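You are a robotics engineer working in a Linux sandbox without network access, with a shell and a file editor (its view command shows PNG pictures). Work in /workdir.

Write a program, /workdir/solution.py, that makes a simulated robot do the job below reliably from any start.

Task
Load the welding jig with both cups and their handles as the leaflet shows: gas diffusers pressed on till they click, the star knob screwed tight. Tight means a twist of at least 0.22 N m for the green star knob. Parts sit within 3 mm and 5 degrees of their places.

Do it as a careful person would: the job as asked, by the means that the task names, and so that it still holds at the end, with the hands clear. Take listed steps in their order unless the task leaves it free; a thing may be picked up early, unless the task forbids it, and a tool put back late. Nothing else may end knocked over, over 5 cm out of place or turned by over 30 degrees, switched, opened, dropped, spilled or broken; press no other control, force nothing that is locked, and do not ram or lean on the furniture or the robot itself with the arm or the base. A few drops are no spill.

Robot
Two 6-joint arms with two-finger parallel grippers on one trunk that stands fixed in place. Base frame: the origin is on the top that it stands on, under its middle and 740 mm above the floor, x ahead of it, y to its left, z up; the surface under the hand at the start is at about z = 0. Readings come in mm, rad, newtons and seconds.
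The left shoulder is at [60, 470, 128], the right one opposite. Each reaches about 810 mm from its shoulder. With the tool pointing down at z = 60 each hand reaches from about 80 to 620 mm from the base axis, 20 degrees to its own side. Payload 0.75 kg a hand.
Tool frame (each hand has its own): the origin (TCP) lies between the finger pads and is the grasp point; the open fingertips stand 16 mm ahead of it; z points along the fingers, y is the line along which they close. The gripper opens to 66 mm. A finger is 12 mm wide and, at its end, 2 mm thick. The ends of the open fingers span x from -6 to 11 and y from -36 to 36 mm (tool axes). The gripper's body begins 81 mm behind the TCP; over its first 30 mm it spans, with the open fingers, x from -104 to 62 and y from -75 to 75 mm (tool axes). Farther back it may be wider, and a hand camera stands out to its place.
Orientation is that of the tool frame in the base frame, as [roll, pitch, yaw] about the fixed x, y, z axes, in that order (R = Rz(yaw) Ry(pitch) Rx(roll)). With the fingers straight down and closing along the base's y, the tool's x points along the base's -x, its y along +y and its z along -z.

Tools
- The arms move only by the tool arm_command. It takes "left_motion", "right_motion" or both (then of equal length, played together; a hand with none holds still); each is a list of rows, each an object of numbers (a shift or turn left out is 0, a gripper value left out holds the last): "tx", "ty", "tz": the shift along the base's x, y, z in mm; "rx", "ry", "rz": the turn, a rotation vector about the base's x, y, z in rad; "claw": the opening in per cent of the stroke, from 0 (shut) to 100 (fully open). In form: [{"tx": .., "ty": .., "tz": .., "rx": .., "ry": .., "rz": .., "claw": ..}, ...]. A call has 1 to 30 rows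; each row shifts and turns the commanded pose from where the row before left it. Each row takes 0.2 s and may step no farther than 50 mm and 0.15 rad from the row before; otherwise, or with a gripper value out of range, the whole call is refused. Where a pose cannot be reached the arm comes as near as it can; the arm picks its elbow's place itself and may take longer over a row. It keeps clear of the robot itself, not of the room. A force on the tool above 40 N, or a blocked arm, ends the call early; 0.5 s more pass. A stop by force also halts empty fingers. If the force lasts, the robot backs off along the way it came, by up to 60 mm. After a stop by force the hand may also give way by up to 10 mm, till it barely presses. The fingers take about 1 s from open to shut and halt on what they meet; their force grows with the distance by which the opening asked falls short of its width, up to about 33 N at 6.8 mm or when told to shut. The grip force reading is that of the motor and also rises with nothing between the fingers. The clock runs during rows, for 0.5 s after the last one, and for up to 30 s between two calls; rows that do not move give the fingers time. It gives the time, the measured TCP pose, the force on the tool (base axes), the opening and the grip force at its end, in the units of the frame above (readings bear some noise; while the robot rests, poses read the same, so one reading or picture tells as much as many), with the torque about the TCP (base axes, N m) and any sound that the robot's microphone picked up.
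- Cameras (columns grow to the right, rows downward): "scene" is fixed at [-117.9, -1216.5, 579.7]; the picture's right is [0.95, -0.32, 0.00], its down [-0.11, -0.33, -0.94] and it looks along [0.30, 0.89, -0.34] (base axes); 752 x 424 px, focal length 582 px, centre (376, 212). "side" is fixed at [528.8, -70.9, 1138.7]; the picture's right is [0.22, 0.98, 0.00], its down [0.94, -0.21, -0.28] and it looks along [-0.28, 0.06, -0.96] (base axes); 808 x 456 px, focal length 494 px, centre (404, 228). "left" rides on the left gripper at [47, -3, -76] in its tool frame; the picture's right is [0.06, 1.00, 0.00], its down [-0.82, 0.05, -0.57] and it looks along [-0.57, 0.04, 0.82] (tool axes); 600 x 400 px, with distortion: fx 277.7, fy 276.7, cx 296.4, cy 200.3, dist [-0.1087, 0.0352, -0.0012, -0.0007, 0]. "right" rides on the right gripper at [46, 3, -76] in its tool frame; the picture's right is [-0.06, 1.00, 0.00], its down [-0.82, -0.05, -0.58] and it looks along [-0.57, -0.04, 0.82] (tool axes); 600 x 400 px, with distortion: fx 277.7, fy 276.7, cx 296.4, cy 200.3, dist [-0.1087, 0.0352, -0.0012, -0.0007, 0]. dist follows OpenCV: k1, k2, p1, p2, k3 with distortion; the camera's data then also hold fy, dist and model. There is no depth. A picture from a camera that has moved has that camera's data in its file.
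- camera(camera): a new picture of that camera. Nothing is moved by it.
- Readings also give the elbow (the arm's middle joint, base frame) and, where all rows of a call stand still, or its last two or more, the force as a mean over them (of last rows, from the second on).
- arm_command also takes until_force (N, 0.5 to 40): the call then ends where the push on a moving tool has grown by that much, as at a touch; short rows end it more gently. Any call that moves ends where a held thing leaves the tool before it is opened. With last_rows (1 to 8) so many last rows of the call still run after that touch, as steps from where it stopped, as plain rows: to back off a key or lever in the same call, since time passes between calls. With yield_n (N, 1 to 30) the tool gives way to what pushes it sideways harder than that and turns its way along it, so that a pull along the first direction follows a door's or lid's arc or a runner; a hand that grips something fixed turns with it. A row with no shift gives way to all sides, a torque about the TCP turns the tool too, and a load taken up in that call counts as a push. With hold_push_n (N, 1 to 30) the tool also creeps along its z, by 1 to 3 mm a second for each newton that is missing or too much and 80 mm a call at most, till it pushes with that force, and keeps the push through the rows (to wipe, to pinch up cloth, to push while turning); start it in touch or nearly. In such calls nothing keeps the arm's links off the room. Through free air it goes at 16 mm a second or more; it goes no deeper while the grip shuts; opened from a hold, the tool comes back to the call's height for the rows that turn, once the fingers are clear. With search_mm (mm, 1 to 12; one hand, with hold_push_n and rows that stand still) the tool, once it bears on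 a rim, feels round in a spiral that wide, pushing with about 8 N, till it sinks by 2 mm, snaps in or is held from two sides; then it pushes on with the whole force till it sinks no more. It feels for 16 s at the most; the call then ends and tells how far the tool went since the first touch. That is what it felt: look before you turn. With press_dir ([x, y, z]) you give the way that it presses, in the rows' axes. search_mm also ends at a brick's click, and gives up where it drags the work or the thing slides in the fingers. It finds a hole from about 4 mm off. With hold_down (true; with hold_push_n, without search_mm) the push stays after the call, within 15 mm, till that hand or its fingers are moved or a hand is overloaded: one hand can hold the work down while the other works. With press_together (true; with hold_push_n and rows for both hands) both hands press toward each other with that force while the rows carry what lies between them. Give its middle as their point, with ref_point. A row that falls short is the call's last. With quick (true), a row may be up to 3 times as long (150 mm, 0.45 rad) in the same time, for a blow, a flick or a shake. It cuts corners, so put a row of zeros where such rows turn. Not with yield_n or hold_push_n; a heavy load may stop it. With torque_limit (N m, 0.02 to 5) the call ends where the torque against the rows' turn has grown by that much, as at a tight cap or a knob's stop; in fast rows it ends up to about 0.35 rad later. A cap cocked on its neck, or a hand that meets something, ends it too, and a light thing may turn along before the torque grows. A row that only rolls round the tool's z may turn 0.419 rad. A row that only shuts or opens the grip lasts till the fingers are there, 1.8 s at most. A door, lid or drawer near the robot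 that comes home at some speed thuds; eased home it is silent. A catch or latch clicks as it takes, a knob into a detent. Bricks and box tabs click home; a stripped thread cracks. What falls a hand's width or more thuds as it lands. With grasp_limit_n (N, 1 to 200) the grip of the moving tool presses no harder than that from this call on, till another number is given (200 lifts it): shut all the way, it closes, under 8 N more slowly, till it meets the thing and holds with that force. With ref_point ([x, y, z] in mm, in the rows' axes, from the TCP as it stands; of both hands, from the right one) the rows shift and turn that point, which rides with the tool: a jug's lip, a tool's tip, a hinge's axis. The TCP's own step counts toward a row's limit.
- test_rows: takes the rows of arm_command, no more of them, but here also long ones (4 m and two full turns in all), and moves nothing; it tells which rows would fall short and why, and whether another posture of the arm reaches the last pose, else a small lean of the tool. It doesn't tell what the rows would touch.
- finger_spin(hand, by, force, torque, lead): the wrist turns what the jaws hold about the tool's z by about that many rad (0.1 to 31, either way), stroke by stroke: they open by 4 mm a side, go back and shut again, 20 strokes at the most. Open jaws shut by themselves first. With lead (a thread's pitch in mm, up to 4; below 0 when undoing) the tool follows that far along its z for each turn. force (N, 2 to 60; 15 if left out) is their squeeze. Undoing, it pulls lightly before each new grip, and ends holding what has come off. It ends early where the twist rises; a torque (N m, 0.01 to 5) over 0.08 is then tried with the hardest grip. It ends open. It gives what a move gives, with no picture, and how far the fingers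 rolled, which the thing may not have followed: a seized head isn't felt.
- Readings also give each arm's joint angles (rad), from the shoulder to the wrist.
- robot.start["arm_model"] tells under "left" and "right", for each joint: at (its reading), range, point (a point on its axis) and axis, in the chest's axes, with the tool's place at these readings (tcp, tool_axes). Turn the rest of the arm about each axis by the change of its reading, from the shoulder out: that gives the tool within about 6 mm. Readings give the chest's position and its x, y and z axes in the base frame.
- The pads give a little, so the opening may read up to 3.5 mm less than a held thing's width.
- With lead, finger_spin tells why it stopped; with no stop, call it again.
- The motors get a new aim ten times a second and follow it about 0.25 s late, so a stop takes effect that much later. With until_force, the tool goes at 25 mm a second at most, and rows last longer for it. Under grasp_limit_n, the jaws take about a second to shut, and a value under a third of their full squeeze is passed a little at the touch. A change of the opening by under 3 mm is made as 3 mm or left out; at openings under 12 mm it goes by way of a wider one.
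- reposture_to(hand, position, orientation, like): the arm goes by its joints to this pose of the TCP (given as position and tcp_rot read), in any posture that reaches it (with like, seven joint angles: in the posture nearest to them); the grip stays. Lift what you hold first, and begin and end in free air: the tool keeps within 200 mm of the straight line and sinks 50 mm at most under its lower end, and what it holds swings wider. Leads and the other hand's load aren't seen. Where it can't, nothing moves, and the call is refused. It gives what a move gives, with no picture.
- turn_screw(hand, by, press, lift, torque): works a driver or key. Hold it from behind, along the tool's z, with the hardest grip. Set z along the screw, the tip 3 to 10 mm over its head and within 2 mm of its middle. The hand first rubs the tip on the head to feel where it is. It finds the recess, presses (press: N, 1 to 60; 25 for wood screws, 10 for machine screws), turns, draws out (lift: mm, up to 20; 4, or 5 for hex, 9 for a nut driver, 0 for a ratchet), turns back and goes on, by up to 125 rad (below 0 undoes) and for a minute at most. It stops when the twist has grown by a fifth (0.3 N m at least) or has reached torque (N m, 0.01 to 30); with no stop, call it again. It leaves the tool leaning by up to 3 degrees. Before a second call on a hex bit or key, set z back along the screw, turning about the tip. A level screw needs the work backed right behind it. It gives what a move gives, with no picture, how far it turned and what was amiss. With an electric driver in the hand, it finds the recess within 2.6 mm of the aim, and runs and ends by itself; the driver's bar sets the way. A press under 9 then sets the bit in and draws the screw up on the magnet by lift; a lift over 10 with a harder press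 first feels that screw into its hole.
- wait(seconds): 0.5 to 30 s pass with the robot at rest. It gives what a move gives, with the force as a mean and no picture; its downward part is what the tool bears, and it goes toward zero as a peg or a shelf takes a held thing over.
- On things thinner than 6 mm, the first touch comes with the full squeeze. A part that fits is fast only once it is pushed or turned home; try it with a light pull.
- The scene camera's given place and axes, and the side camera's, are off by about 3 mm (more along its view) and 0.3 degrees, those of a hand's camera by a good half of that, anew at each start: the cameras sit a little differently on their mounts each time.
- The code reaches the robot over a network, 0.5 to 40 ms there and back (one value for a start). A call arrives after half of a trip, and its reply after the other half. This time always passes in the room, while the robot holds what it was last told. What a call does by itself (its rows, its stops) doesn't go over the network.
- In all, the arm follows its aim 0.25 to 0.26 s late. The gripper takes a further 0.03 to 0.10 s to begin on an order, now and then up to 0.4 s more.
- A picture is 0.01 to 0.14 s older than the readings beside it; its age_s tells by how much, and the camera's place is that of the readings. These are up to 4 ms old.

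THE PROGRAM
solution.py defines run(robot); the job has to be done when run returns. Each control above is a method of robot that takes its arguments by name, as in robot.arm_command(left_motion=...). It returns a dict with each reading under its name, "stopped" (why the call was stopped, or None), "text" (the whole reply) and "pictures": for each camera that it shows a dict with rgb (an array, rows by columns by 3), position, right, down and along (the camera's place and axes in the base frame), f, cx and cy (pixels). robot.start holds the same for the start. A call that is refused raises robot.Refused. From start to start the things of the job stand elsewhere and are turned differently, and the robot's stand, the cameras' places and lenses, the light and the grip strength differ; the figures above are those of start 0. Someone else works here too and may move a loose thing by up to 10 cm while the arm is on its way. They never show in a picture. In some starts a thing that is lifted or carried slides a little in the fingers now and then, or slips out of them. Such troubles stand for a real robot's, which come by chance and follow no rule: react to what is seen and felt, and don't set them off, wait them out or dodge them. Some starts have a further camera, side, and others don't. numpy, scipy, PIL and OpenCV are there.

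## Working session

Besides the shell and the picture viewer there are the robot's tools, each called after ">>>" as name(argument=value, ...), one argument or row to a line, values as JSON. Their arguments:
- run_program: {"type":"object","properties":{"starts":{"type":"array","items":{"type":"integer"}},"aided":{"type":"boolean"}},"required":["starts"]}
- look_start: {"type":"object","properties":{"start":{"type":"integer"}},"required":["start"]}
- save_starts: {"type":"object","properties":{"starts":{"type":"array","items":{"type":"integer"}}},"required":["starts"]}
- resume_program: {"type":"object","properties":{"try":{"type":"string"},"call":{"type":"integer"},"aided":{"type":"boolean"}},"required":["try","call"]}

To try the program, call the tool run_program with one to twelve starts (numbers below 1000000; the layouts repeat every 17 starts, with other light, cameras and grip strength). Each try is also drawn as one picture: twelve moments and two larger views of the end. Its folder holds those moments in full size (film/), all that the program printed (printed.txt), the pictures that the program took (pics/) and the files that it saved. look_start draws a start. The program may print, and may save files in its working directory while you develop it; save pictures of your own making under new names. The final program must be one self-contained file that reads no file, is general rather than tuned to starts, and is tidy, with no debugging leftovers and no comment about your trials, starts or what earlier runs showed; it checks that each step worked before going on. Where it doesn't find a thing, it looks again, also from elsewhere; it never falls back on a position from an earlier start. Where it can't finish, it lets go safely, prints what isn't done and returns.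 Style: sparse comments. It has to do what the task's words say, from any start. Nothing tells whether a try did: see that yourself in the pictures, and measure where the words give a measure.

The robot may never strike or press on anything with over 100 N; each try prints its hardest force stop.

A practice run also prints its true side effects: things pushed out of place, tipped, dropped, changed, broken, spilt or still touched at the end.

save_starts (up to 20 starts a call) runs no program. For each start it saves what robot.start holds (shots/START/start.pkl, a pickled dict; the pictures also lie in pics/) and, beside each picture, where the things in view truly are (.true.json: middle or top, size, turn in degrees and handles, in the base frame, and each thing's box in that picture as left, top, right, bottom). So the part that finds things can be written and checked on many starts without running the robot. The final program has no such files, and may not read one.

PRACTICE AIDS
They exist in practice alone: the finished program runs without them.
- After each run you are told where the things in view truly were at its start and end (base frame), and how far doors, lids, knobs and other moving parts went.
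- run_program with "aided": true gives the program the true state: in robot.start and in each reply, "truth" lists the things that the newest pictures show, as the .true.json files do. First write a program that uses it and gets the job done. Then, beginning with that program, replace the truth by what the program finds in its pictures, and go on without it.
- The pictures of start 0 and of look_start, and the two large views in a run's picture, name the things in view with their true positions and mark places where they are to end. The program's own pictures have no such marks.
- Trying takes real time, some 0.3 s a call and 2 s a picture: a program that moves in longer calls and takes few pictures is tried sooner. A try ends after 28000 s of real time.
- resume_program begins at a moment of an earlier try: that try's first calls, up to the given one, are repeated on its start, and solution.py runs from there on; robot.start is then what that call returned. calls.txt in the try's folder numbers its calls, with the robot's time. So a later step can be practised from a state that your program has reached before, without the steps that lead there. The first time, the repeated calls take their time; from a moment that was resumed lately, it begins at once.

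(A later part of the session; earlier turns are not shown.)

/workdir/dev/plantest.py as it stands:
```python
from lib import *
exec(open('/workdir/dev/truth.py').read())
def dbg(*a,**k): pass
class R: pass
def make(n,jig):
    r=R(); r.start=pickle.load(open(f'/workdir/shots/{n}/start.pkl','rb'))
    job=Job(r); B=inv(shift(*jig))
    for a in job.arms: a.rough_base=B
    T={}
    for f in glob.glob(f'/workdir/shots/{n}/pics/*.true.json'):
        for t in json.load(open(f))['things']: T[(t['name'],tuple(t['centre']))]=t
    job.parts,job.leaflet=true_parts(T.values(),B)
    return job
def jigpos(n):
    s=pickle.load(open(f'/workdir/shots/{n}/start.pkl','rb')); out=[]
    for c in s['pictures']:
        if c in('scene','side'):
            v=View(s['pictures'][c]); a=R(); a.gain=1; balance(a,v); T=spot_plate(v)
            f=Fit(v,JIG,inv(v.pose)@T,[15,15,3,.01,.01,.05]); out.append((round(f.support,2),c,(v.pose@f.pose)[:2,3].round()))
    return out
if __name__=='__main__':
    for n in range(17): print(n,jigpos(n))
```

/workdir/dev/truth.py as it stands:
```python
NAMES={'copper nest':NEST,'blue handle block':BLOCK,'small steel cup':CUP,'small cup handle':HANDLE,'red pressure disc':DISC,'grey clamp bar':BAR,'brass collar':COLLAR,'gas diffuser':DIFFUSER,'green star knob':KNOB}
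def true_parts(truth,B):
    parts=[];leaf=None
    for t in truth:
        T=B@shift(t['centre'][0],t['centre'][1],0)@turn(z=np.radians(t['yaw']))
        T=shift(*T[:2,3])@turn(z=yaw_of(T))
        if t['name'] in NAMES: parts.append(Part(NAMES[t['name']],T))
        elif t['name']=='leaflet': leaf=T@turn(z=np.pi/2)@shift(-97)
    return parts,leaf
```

```bash
cd /workdir && cat dev/notes.py dev/stats.py dev/lib.py dev/plantest2.py dev/show.py; ls runs | tail -30; ls shots | head -50
```

```text
import pickle,sys,numpy as np
np.set_printoptions(precision=1,suppress=True,linewidth=220)
def tw(t): return np.r_[t[:3],np.degrees(t[3:])]
def fmt(x):
    if isinstance(x,np.ndarray):
        if x.shape==(4,4): return '@'+str(x[:3,3].round().astype(int))
        if x.shape==(6,): return str(tw(x))
        return str(x)
    if isinstance(x,float): return '%.2f'%x
    return str(x)[:300]
if __name__=='__main__':
    N=pickle.load(open('/workdir/runs/'+sys.argv[1]+'/notes.pkl','rb'))
    a,b=(int(sys.argv[2]),int(sys.argv[3])) if len(sys.argv)>3 else (0,1e9)
    tags=sys.argv[4:]
    for i,t,args,k in N:
        if a<=i<=b and (t in tags if tags else t not in('view',)): print(i,t,' '.join(fmt(x) for x in args if not(t=='fit' and getattr(x,'shape',0)==(4,4))).replace('  ',' ').replace('  ',' '))
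import sys,glob,pickle,collections,numpy as np
from notes import fmt
runs=sorted(r for a in sys.argv[1:] for r in glob.glob('/workdir/runs/'+a+'*'))
S=collections.defaultdict(list)
for r in runs:
    N=pickle.load(open(r+'/notes.pkl','rb')); n=r.split('start')[-1]
    for k,(i,t,a,_) in enumerate(N):
        if t=='hover':
            f=max([x[2] for x in N[max(k-30,0):k] if x[0]==i and x[1]=='fit'],key=lambda a:a[1]); S['hover',f[0]].append((f[1],n,i))
        if t in('inhand','check'): S[t,a[0]].append((a[1],n,i))
for k in sorted(S):
    v=sorted(S[k]); print(k[0],k[1].split()[-1],len(v),'med %.2f'%v[len(v)//2][0],' '.join('%.2f(%s:%d)'%x for x in v[:5]))
C=collections.defaultdict(list)
for r in runs:
    for i,t,a,_ in pickle.load(open(r+'/notes.pkl','rb')):
        if t=='check': C[a[0]].append(a[2]*[1,1,1,57.3,57.3,57.3])
        if t=='grip': C['grip '+a[0]].append(np.r_[a[2][:3],a[1],0,0])
for k,v in C.items(): print(k,np.min(v,0),np.max(v,0))
import glob,json,pickle,sys,os,time
sys.path.insert(0,'/workdir/dev')
for f in sorted(glob.glob('/workdir/src/[a-y]_*.py')): exec(compile(open(f).read(),f,'exec'))
from sheet import sheet
from plot import plots
np.set_printoptions(precision=2,suppress=True,linewidth=200)
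def load(png):
    d=json.load(open(png[:-4]+'.json')); d['rgb']=cv2.imread(png)[...,::-1].copy(); return d
def runpics(run):
    """(file, picture dict, last reading, truth) for each camera call"""
    L=pickle.load(open(run+'/log.pkl','rb'))
    fs=sorted((f for f in glob.glob(run+'/pics/*.png') if '/000_' not in f),key=lambda f:int(os.path.basename(f).split('_')[0])); out=[]; last=L[0][2]
    for name,kw,r in L[1:]:
        if name=='camera': out.append((fs[len(out)],kw['camera'],last,r.get('truth')))
        elif 'left_position' in r: last=r
    return out
def readpose(r,side):
    T=shift(*r[side+'_position']); T[:3,:3]=Rotation.from_euler('xyz',r[side+'_tcp_rot']).as_matrix(); return T
def overlay(view,items,z=2,crop=None,text=None,size=None):
    """items: Fit | (shape,T) | points(camera frame)"""
    pts=[]
    for it in items:
        if isinstance(it,Fit):
            if hasattr(it,'trace'): pts+=[(u,(0,255,0) if h else (0,0,255)) for u,h in zip(view.project(apply(it.pose,it.trace.points)),it.hit)]
        elif isinstance(it,tuple): pts+=[(u,(255,255,0)) for u in Trace(view,it[0],it[1],1).uv]
        else: pts+=[(u,(255,0,255)) for u in view.project(it)]
    if crop=='auto' and pts:
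        U=np.array([p[0] for p in pts]); c=(U.min(0)+U.max(0))/2; r=(U.max(0)-U.min(0)).max()/2+8; crop=(c[0]-r,c[1]-r,c[0]+r,c[1]+r)
    if crop is None or crop=='auto': crop=(0,0,*view.size)
    if size: z=size/(crop[2]-crop[0])
    M=np.array([[z,0,-z*crop[0]],[0,z,-z*crop[1]]],float)
    im=cv2.warpAffine(np.clip(view.rgb[...,::-1],0,255).astype('u1'),M,(round(z*(crop[2]-crop[0])),round(z*(crop[3]-crop[1]))),flags=cv2.INTER_CUBIC)
    for u,c in pts:
        if np.abs(u).max()<5000: cv2.circle(im,tuple(int(v) for v in np.round((M@np.r_[u,1])*16)),12,c,-1,cv2.LINE_AA,4)
    if text: cv2.putText(im,text,(3,13),0,.42,(255,255,255),1,cv2.LINE_AA)
    return im
from plantest import *
JIGS=[(310,-50),(309,-101),(206,2),(258,0),(257,51),(259,-96),(260,-55),(307,-51),(310,47),(305,-49),(311,-103),(259,-97),(258,-50),(310,-152),(208,50),(262,99),(209,52)]
def fake_allows(s,T,o):
    return norm((T@shift(z=-120))[:2,3]-s.foot[:2])+norm(T[:2,3]-s.foot[:2])>300
if __name__=='__main__':
  Arm.allows=fake_allows
  for n in map(int,sys.argv[1:]):
    job=make(n,JIGS[n]); job.scenery=[(LEAFLET,job.leaflet)] if job.leaflet is not None else []; t=time.time(); out=[]
    for kind in LEAFLET_ORDER:
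        o=kind.name.split()[-1][:2]+':'
        for k in range(5):
            if not job.open_seats(kind): break
            m=job.next_move(kind)
            if m.cost==np.inf: o+=' XXX' if not job.missing(kind) else ' ?'; break
            o+=' %s%.1f'%(m.arm.name[0],m.cost)+('' if m.seating else '>(%d,%d)'%tuple(m.target[:2,3]))
            m.part.pose=shift(z=-kind.rest*m.seating)@m.target; m.part.seated=m.seating
        out.append(o)
    a=job.nearest_arm(np.zeros(2))
    print('%2d'%n,' '.join(out),'%.2f'%max(a.ease(shift(z=188)@s@DOWN) for s in KNOB.spins),'%.0fs'%(time.time()-t))
from lib import *
KINDS={k.name:k for k in LEAFLET_ORDER}
def runviews(run):
    run='/workdir/runs/'+run
    L=pickle.load(open(run+'/log.pkl','rb')); N=pickle.load(open(run+'/notes.pkl','rb'))
    fs=sorted((f for f in glob.glob(run+'/pics/*.png') if '/000_' not in f),key=lambda f:int(os.path.basename(f).split('_')[0]))
    idx=[i for i,c in enumerate(L) if c[0]=='camera']
    fs=fs[-len(idx):]
    files=dict(zip(idx,fs))
    def get(i):
        v=View(load(files[i])); v.notes=[(t,a) for j,t,a,k in N if j==i]; v.truth=L[i][2].get('truth'); v.name=L[i][1]['camera']
        for t,a in v.notes:
            if t=='view':
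                v.pose,g,v.level,v.mount,v.opening,v.base=a; v.rgb*=g; v.screens=[(finger_screen(v.opening),inv(v.mount))]
        return v
    return idx,get,L,N
if __name__=='__main__':
    mode=sys.argv[1]; ims=[]
    for a in sys.argv[2:]:
        if 'start' in a: idx,get,L,N=runviews(a); continue
        for i in ([j for j in idx if int(a.split('-')[0])<=j<=int(a.split('-')[-1])]):
            v=get(i); fits=sorted([a for t,a in v.notes if t=='fit'],key=lambda a:a[1])
            items=[(KINDS[fits[-1][0]].shape,fits[-1][3])] if fits and 'f' in mode else []
            if 'j' in mode: items.append(Fit(v,JIG,inv(v.pose),[1e-3]*3+[1e-5]*3))
            if 'h' in mode and fits: items.append(Fit(v,KINDS[fits[-1][0]].shape,fits[-1][3],[1e-3]*3+[1e-5]*3))
            txt='%d '%i+('%.2f'%fits[-1][1] if fits else '')
            ims.append(overlay(v,items,crop='auto',size=390,text=txt) if 'c' in mode else overlay(v,items,z=.66 if 's' in mode else 2 if 'b' in mode else 1,text=txt))
    sheet(ims,'/workdir/pics/s.png',min(len(ims),4 if 'c' in mode or 's' in mode else 3 if len(ims)>4 else 2))
010_start2
010_start3
010_start9
011_start9
012_start17
012_start18
012_start19
012_start21
012_start22
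012_start23
012_start24
012_start25
013_start9
014_start9
015_start9
016_start9
017_start2
018_start34
018_start35
018_start36
019_start34
019_start35
019_start36
019_start37
019_start38
019_start39
020_start34
020_start37
020_start38
020_start39
0
1
10
11
12
13
14
15
16
2
3
4
5
6
7
8
9
```

View /workdir/start0/pics/000_side.png

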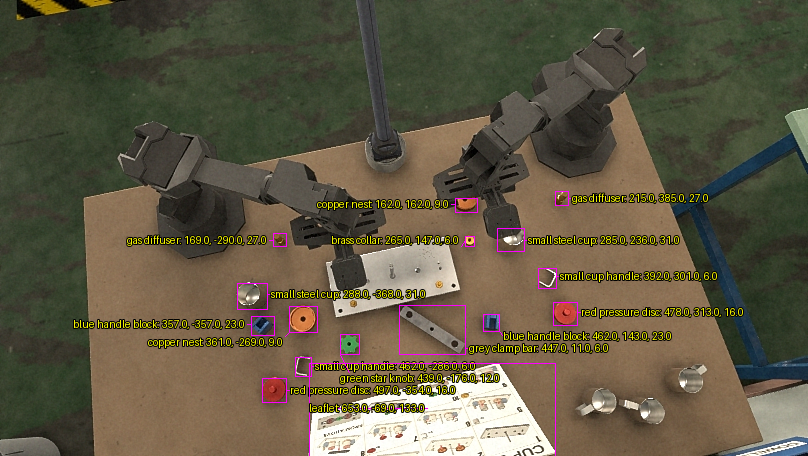

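```bash
cd /workdir/dev && export OMP_NUM_THREADS=1 && python3 notes.py 020_start34 0 1000 seen | head -30; for r in 020_start34 020_start37 020_start38 020_start39 019_start35 019_start36; do python3 notes.py $r 0 32 jig | awk '{printf "%s:%s(%d) ", $1,$3,$4}'; echo; done; python3 stats.py 020 019; cat plantest.py
```

```text
55 seen copper nest 1.66 @[ 51 -218 0]
55 seen copper nest 1.15 @[-149 211 0]
55 seen blue handle block 1.75 @[152 193 0]
55 seen blue handle block 1.21 @[ 48 -307 0]
55 seen gas diffuser 1.09 @[-97 436 0]
55 seen gas diffuser 0.94 @[-141 -241 0]
55 seen gas diffuser 0.33 @[-43 196 0]
55 seen steel cup 0.90 @[-27 287 0]
55 seen steel cup 0.76 @[359 560 0]
55 seen steel cup 0.73 @[398 461 0]
55 seen steel cup 0.72 @[359 371 0]
55 seen steel cup 0.59 @[ -22 -318 0]
55 seen cup handle 1.24 @[ 151 -236 0]
55 seen cup handle 1.05 @[ 83 350 0]
55 seen cup handle 0.43 @[400 334 0]
55 seen cup handle 0.41 @[383 621 0]
55 seen cup handle 0.41 @[438 344 0]
55 seen cup handle 0.33 @[180 103 0]
55 seen cup handle 0.31 @[435 573 0]
55 seen cup handle 0.30 @[418 354 0]
55 seen red pressure disc 1.96 @[168 363 0]
55 seen red pressure disc 1.34 @[ 187 -304 0]
55 seen grey clamp bar 1.26 @[136 61 0]
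55 seen grey clamp bar 0.48 @[ 284 -779 0]
55 seen grey clamp bar 0.30 @[122 712 0]
55 seen brass collar 1.71 @[-45 196 0]
55 seen brass collar 0.49 @[-142 -235 0]
55 seen brass collar 0.47 @[-92 436 0]
55 seen green star knob 1.93 @[ 129 -126 0]
6:left(0) 8:left(0) 10:left(0) 12:left(0) 14:left(0) 17:right(0) 19:right(0) 21:right(0) 23:right(0) 25:right(0) 28:left(0) 30:left(0) 32:left(0) 
6:left(0) 8:left(0) 10:left(0) 12:left(0) 14:left(0) 17:right(0) 19:right(0) 21:right(0) 23:right(0) 25:right(0) 28:left(0) 30:left(0) 32:left(0) 
6:left(0) 8:left(0) 10:left(0) 12:left(0) 14:left(0) 17:right(0) 19:right(0) 21:right(0) 23:right(0) 25:right(0) 28:left(0) 30:left(0) 32:left(0) 
6:left(0) 8:left(0) 10:left(0) 12:left(0) 14:left(0) 17:right(0) 19:right(0) 21:right(0) 23:right(0) 25:right(0) 28:left(0) 30:left(0) 32:left(0) 
6:left(0) 8:left(0) 10:left(0) 12:left(0) 14:left(0) 17:right(0) 19:right(0) 21:right(0) 23:right(0) 25:right(0) 28:left(0) 30:left(0) 32:left(0) 
6:left(0) 8:left(0) 10:left(0) 12:left(0) 14:left(0) 17:right(0) 19:right(0) 21:right(0) 23:right(0) 25:right(0) 28:left(0) 30:left(1) 32:left(0) 
check block 19 med 0.97 0.92(39:126) 0.93(39:124) 0.94(37:139) 0.95(38:191) 0.95(37:119)
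check collar 3 med 0.84 0.79(34:382) 0.84(38:402) 0.85(37:375)
check nest 20 med 1.00 1.00(34:73) 1.00(34:73) 1.00(34:92) 1.00(34:94) 1.00(35:104)
check handle 8 med 0.88 0.56(38:335) 0.67(34:258) 0.69(34:302) 0.88(37:270) 0.88(38:300)
check diffuser 18 med 0.91 0.79(37:167) 0.81(37:193) 0.83(37:179) 0.84(34:169) 0.85(39:176)
check knob 3 med 0.90 0.90(34:400) 0.90(37:411) 0.96(38:436)
check bar 3 med 0.90 0.89(34:360) 0.90(37:355) 0.91(38:381)
check disc 6 med 1.00 0.82(37:333) 0.96(34:323) 0.99(37:314) 1.00(34:341) 1.00(38:340)
check cup 16 med 0.64 0.44(34:226) 0.48(37:249) 0.52(34:219) 0.59(39:256) 0.61(37:227)
hover block 34 med 0.95 0.00(35:152) 0.83(39:128) 0.91(39:126) 0.91(36:199) 0.91(37:102)
hover collar 3 med 0.95 0.89(38:383) 0.95(37:357) 0.96(34:363)
hover nest 30 med 1.00 0.49(35:71) 0.50(35:57) 0.51(35:78) 0.54(35:64) 0.94(35:85)
hover handle 44 med 0.75 0.52(34:289) 0.53(34:407) 0.53(34:248) 0.53(34:255) 0.55(34:296)
hover diffuser 19 med 0.84 0.65(37:155) 0.66(39:153) 0.75(37:142) 0.80(34:144) 0.80(37:170)
hover knob 4 med 0.96 0.82(37:395) 0.84(37:378) 0.96(34:385) 0.96(38:415)
hover bar 3 med 1.00 0.98(37:336) 1.00(34:344) 1.00(38:363)
hover disc 6 med 1.00 0.96(34:326) 1.00(34:304) 1.00(37:294) 1.00(37:317) 1.00(38:323)
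hover cup 32 med 0.86 0.74(37:285) 0.78(37:361) 0.78(37:234) 0.79(37:306) 0.80(37:325)
inhand block 82 med 0.86 0.68(37:110) 0.73(39:142) 0.75(34:104) 0.75(37:121) 0.75(34:100)
inhand collar 12 med 0.96 0.63(37:372) 0.74(34:379) 0.78(38:399) 0.92(34:368) 0.94(38:388)
inhand nest 88 med 0.99 0.91(39:83) 0.91(39:82) 0.92(39:80) 0.94(38:109) 0.95(38:109)
inhand handle 84 med 0.81 0.41(37:287) 0.43(39:303) 0.52(39:301) 0.55(39:269) 0.60(38:316)
inhand diffuser 73 med 0.79 0.55(39:166) 0.58(39:162) 0.61(39:160) 0.65(34:158) 0.66(37:160)
inhand knob 15 med 0.94 0.90(37:408) 0.91(37:405) 0.92(34:392) 0.94(37:385) 0.94(34:394)
inhand bar 12 med 0.96 0.91(34:348) 0.95(34:357) 0.95(37:352) 0.96(38:372) 0.96(34:352)
inhand disc 24 med 0.93 0.79(34:314) 0.83(37:324) 0.84(37:326) 0.86(37:311) 0.88(34:316)
inhand cup 111 med 0.56 0.42(37:202) 0.42(37:313) 0.45(37:237) 0.47(37:387) 0.47(37:351)
grip copper nest [-1.  -0.8 -1.2  0.   0.   0. ] [ 0.9  0.6  0.7 58.   0.   0. ]
copper nest [-0.1 -0.4 -0.4 -0.3 -0.3 -0. ] [0.3 0.4 1.2 0.4 0.3 0. ]
grip blue handle block [-0.9 -0.7 -1.3 25.   0.   0. ] [ 1.3  0.9  1.2 29.3  0.   0. ]
blue handle block [-0.2 -0.5 -0.9 -0.4 -0.3 -0.3] [0.4 0.6 1.7 0.5 0.4 0.4]
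grip gas diffuser [-0.6 -0.7 -1.1 16.9  0.   0. ] [ 0.5  0.8  0.2 17.2  0.   0. ]
gas diffuser [-0.1 -0.4 -0.9 -0.3 -0.7 -0. ] [0.5 0.4 1.  0.3 0.2 0. ]
grip steel cup [-1.2 -0.9 -1.2 48.4  0.   0. ] [ 0.9  0.9  0.9 49.   0.   0. ]
steel cup [-0.2 -0.1 -0.6 -0.5 -0.4 -0. ] [0.2 0.4 0.3 0.3 0.5 0. ]
grip cup handle [-0.8 -1.3 -1.7  0.   0.   0. ] [ 1.3  1.2  0.9 37.2  0.   0. ]
cup handle [-0.5 -0.7  0.1 -0.4 -0.5 -1.4] [ 0.7  1.   0.4  0.3 -0.1  1.1]
grip red pressure disc [-1.1 -0.3 -0.7 12.7  0.   0. ] [-0.2  0.6  0.9 13.   0.   0. ]
red pressure disc [-0.1 -0.8 -2.1 -0.7 -0.7 -0. ] [ 0.6  0.9 -0.2  0.2  0.8  0. ]
grip grey clamp bar [-0.1 -0.6 -1.6 25.8  0.   0. ] [ 0.   0.1 -0.1 26.   0.   0. ]
grey clamp bar [-0.5 -0.6 -0.4 -1.3 -0.3 -0.2] [ 0.3  0.4  0.1 -0.   0.1  0.1]
grip brass collar [-0.3 -0.4 -1.2 20.8  0.   0. ] [ 0.9  0.2  0.6 20.9  0.   0. ]
brass collar [-0.3  0.  -0.4 -0.4 -0.4 -0. ] [-0.2  0.7  0.5 -0.  -0.2  0. ]
grip green star knob [-0.3 -0.9 -1.  37.7  0.   0. ] [ 0.5  0.5  0.5 38.   0.   0. ]
green star knob [-0.2 -0.5  6.5  0.1  0.1 -0.4] [0.2 0.5 7.7 0.6 0.2 0.1]
from lib import *
exec(open('/workdir/dev/truth.py').read())
def dbg(*a,**k): pass
class R: pass
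def make(n,jig):
    r=R(); r.start=pickle.load(open(f'/workdir/shots/{n}/start.pkl','rb'))
    job=Job(r); B=inv(shift(*jig))
    for a in job.arms: a.rough_base=B
    T={}
    for f in glob.glob(f'/workdir/shots/{n}/pics/*.true.json'):
        for t in json.load(open(f))['things']: T[(t['name'],tuple(t['centre']))]=t
    job.parts,job.leaflet=true_parts(T.values(),B)
    return job
def jigpos(n):
    s=pickle.load(open(f'/workdir/shots/{n}/start.pkl','rb')); out=[]
    for c in s['pictures']:
        if c in('scene','side'):
            v=View(s['pictures'][c]); a=R(); a.gain=1; balance(a,v); T=spot_plate(v)
            f=Fit(v,JIG,inv(v.pose)@T,[15,15,3,.01,.01,.05]); out.append((round(f.support,2),c,(v.pose@f.pose)[:2,3].round()))
    return out
if __name__=='__main__':
    for n in range(17): print(n,jigpos(n))
```

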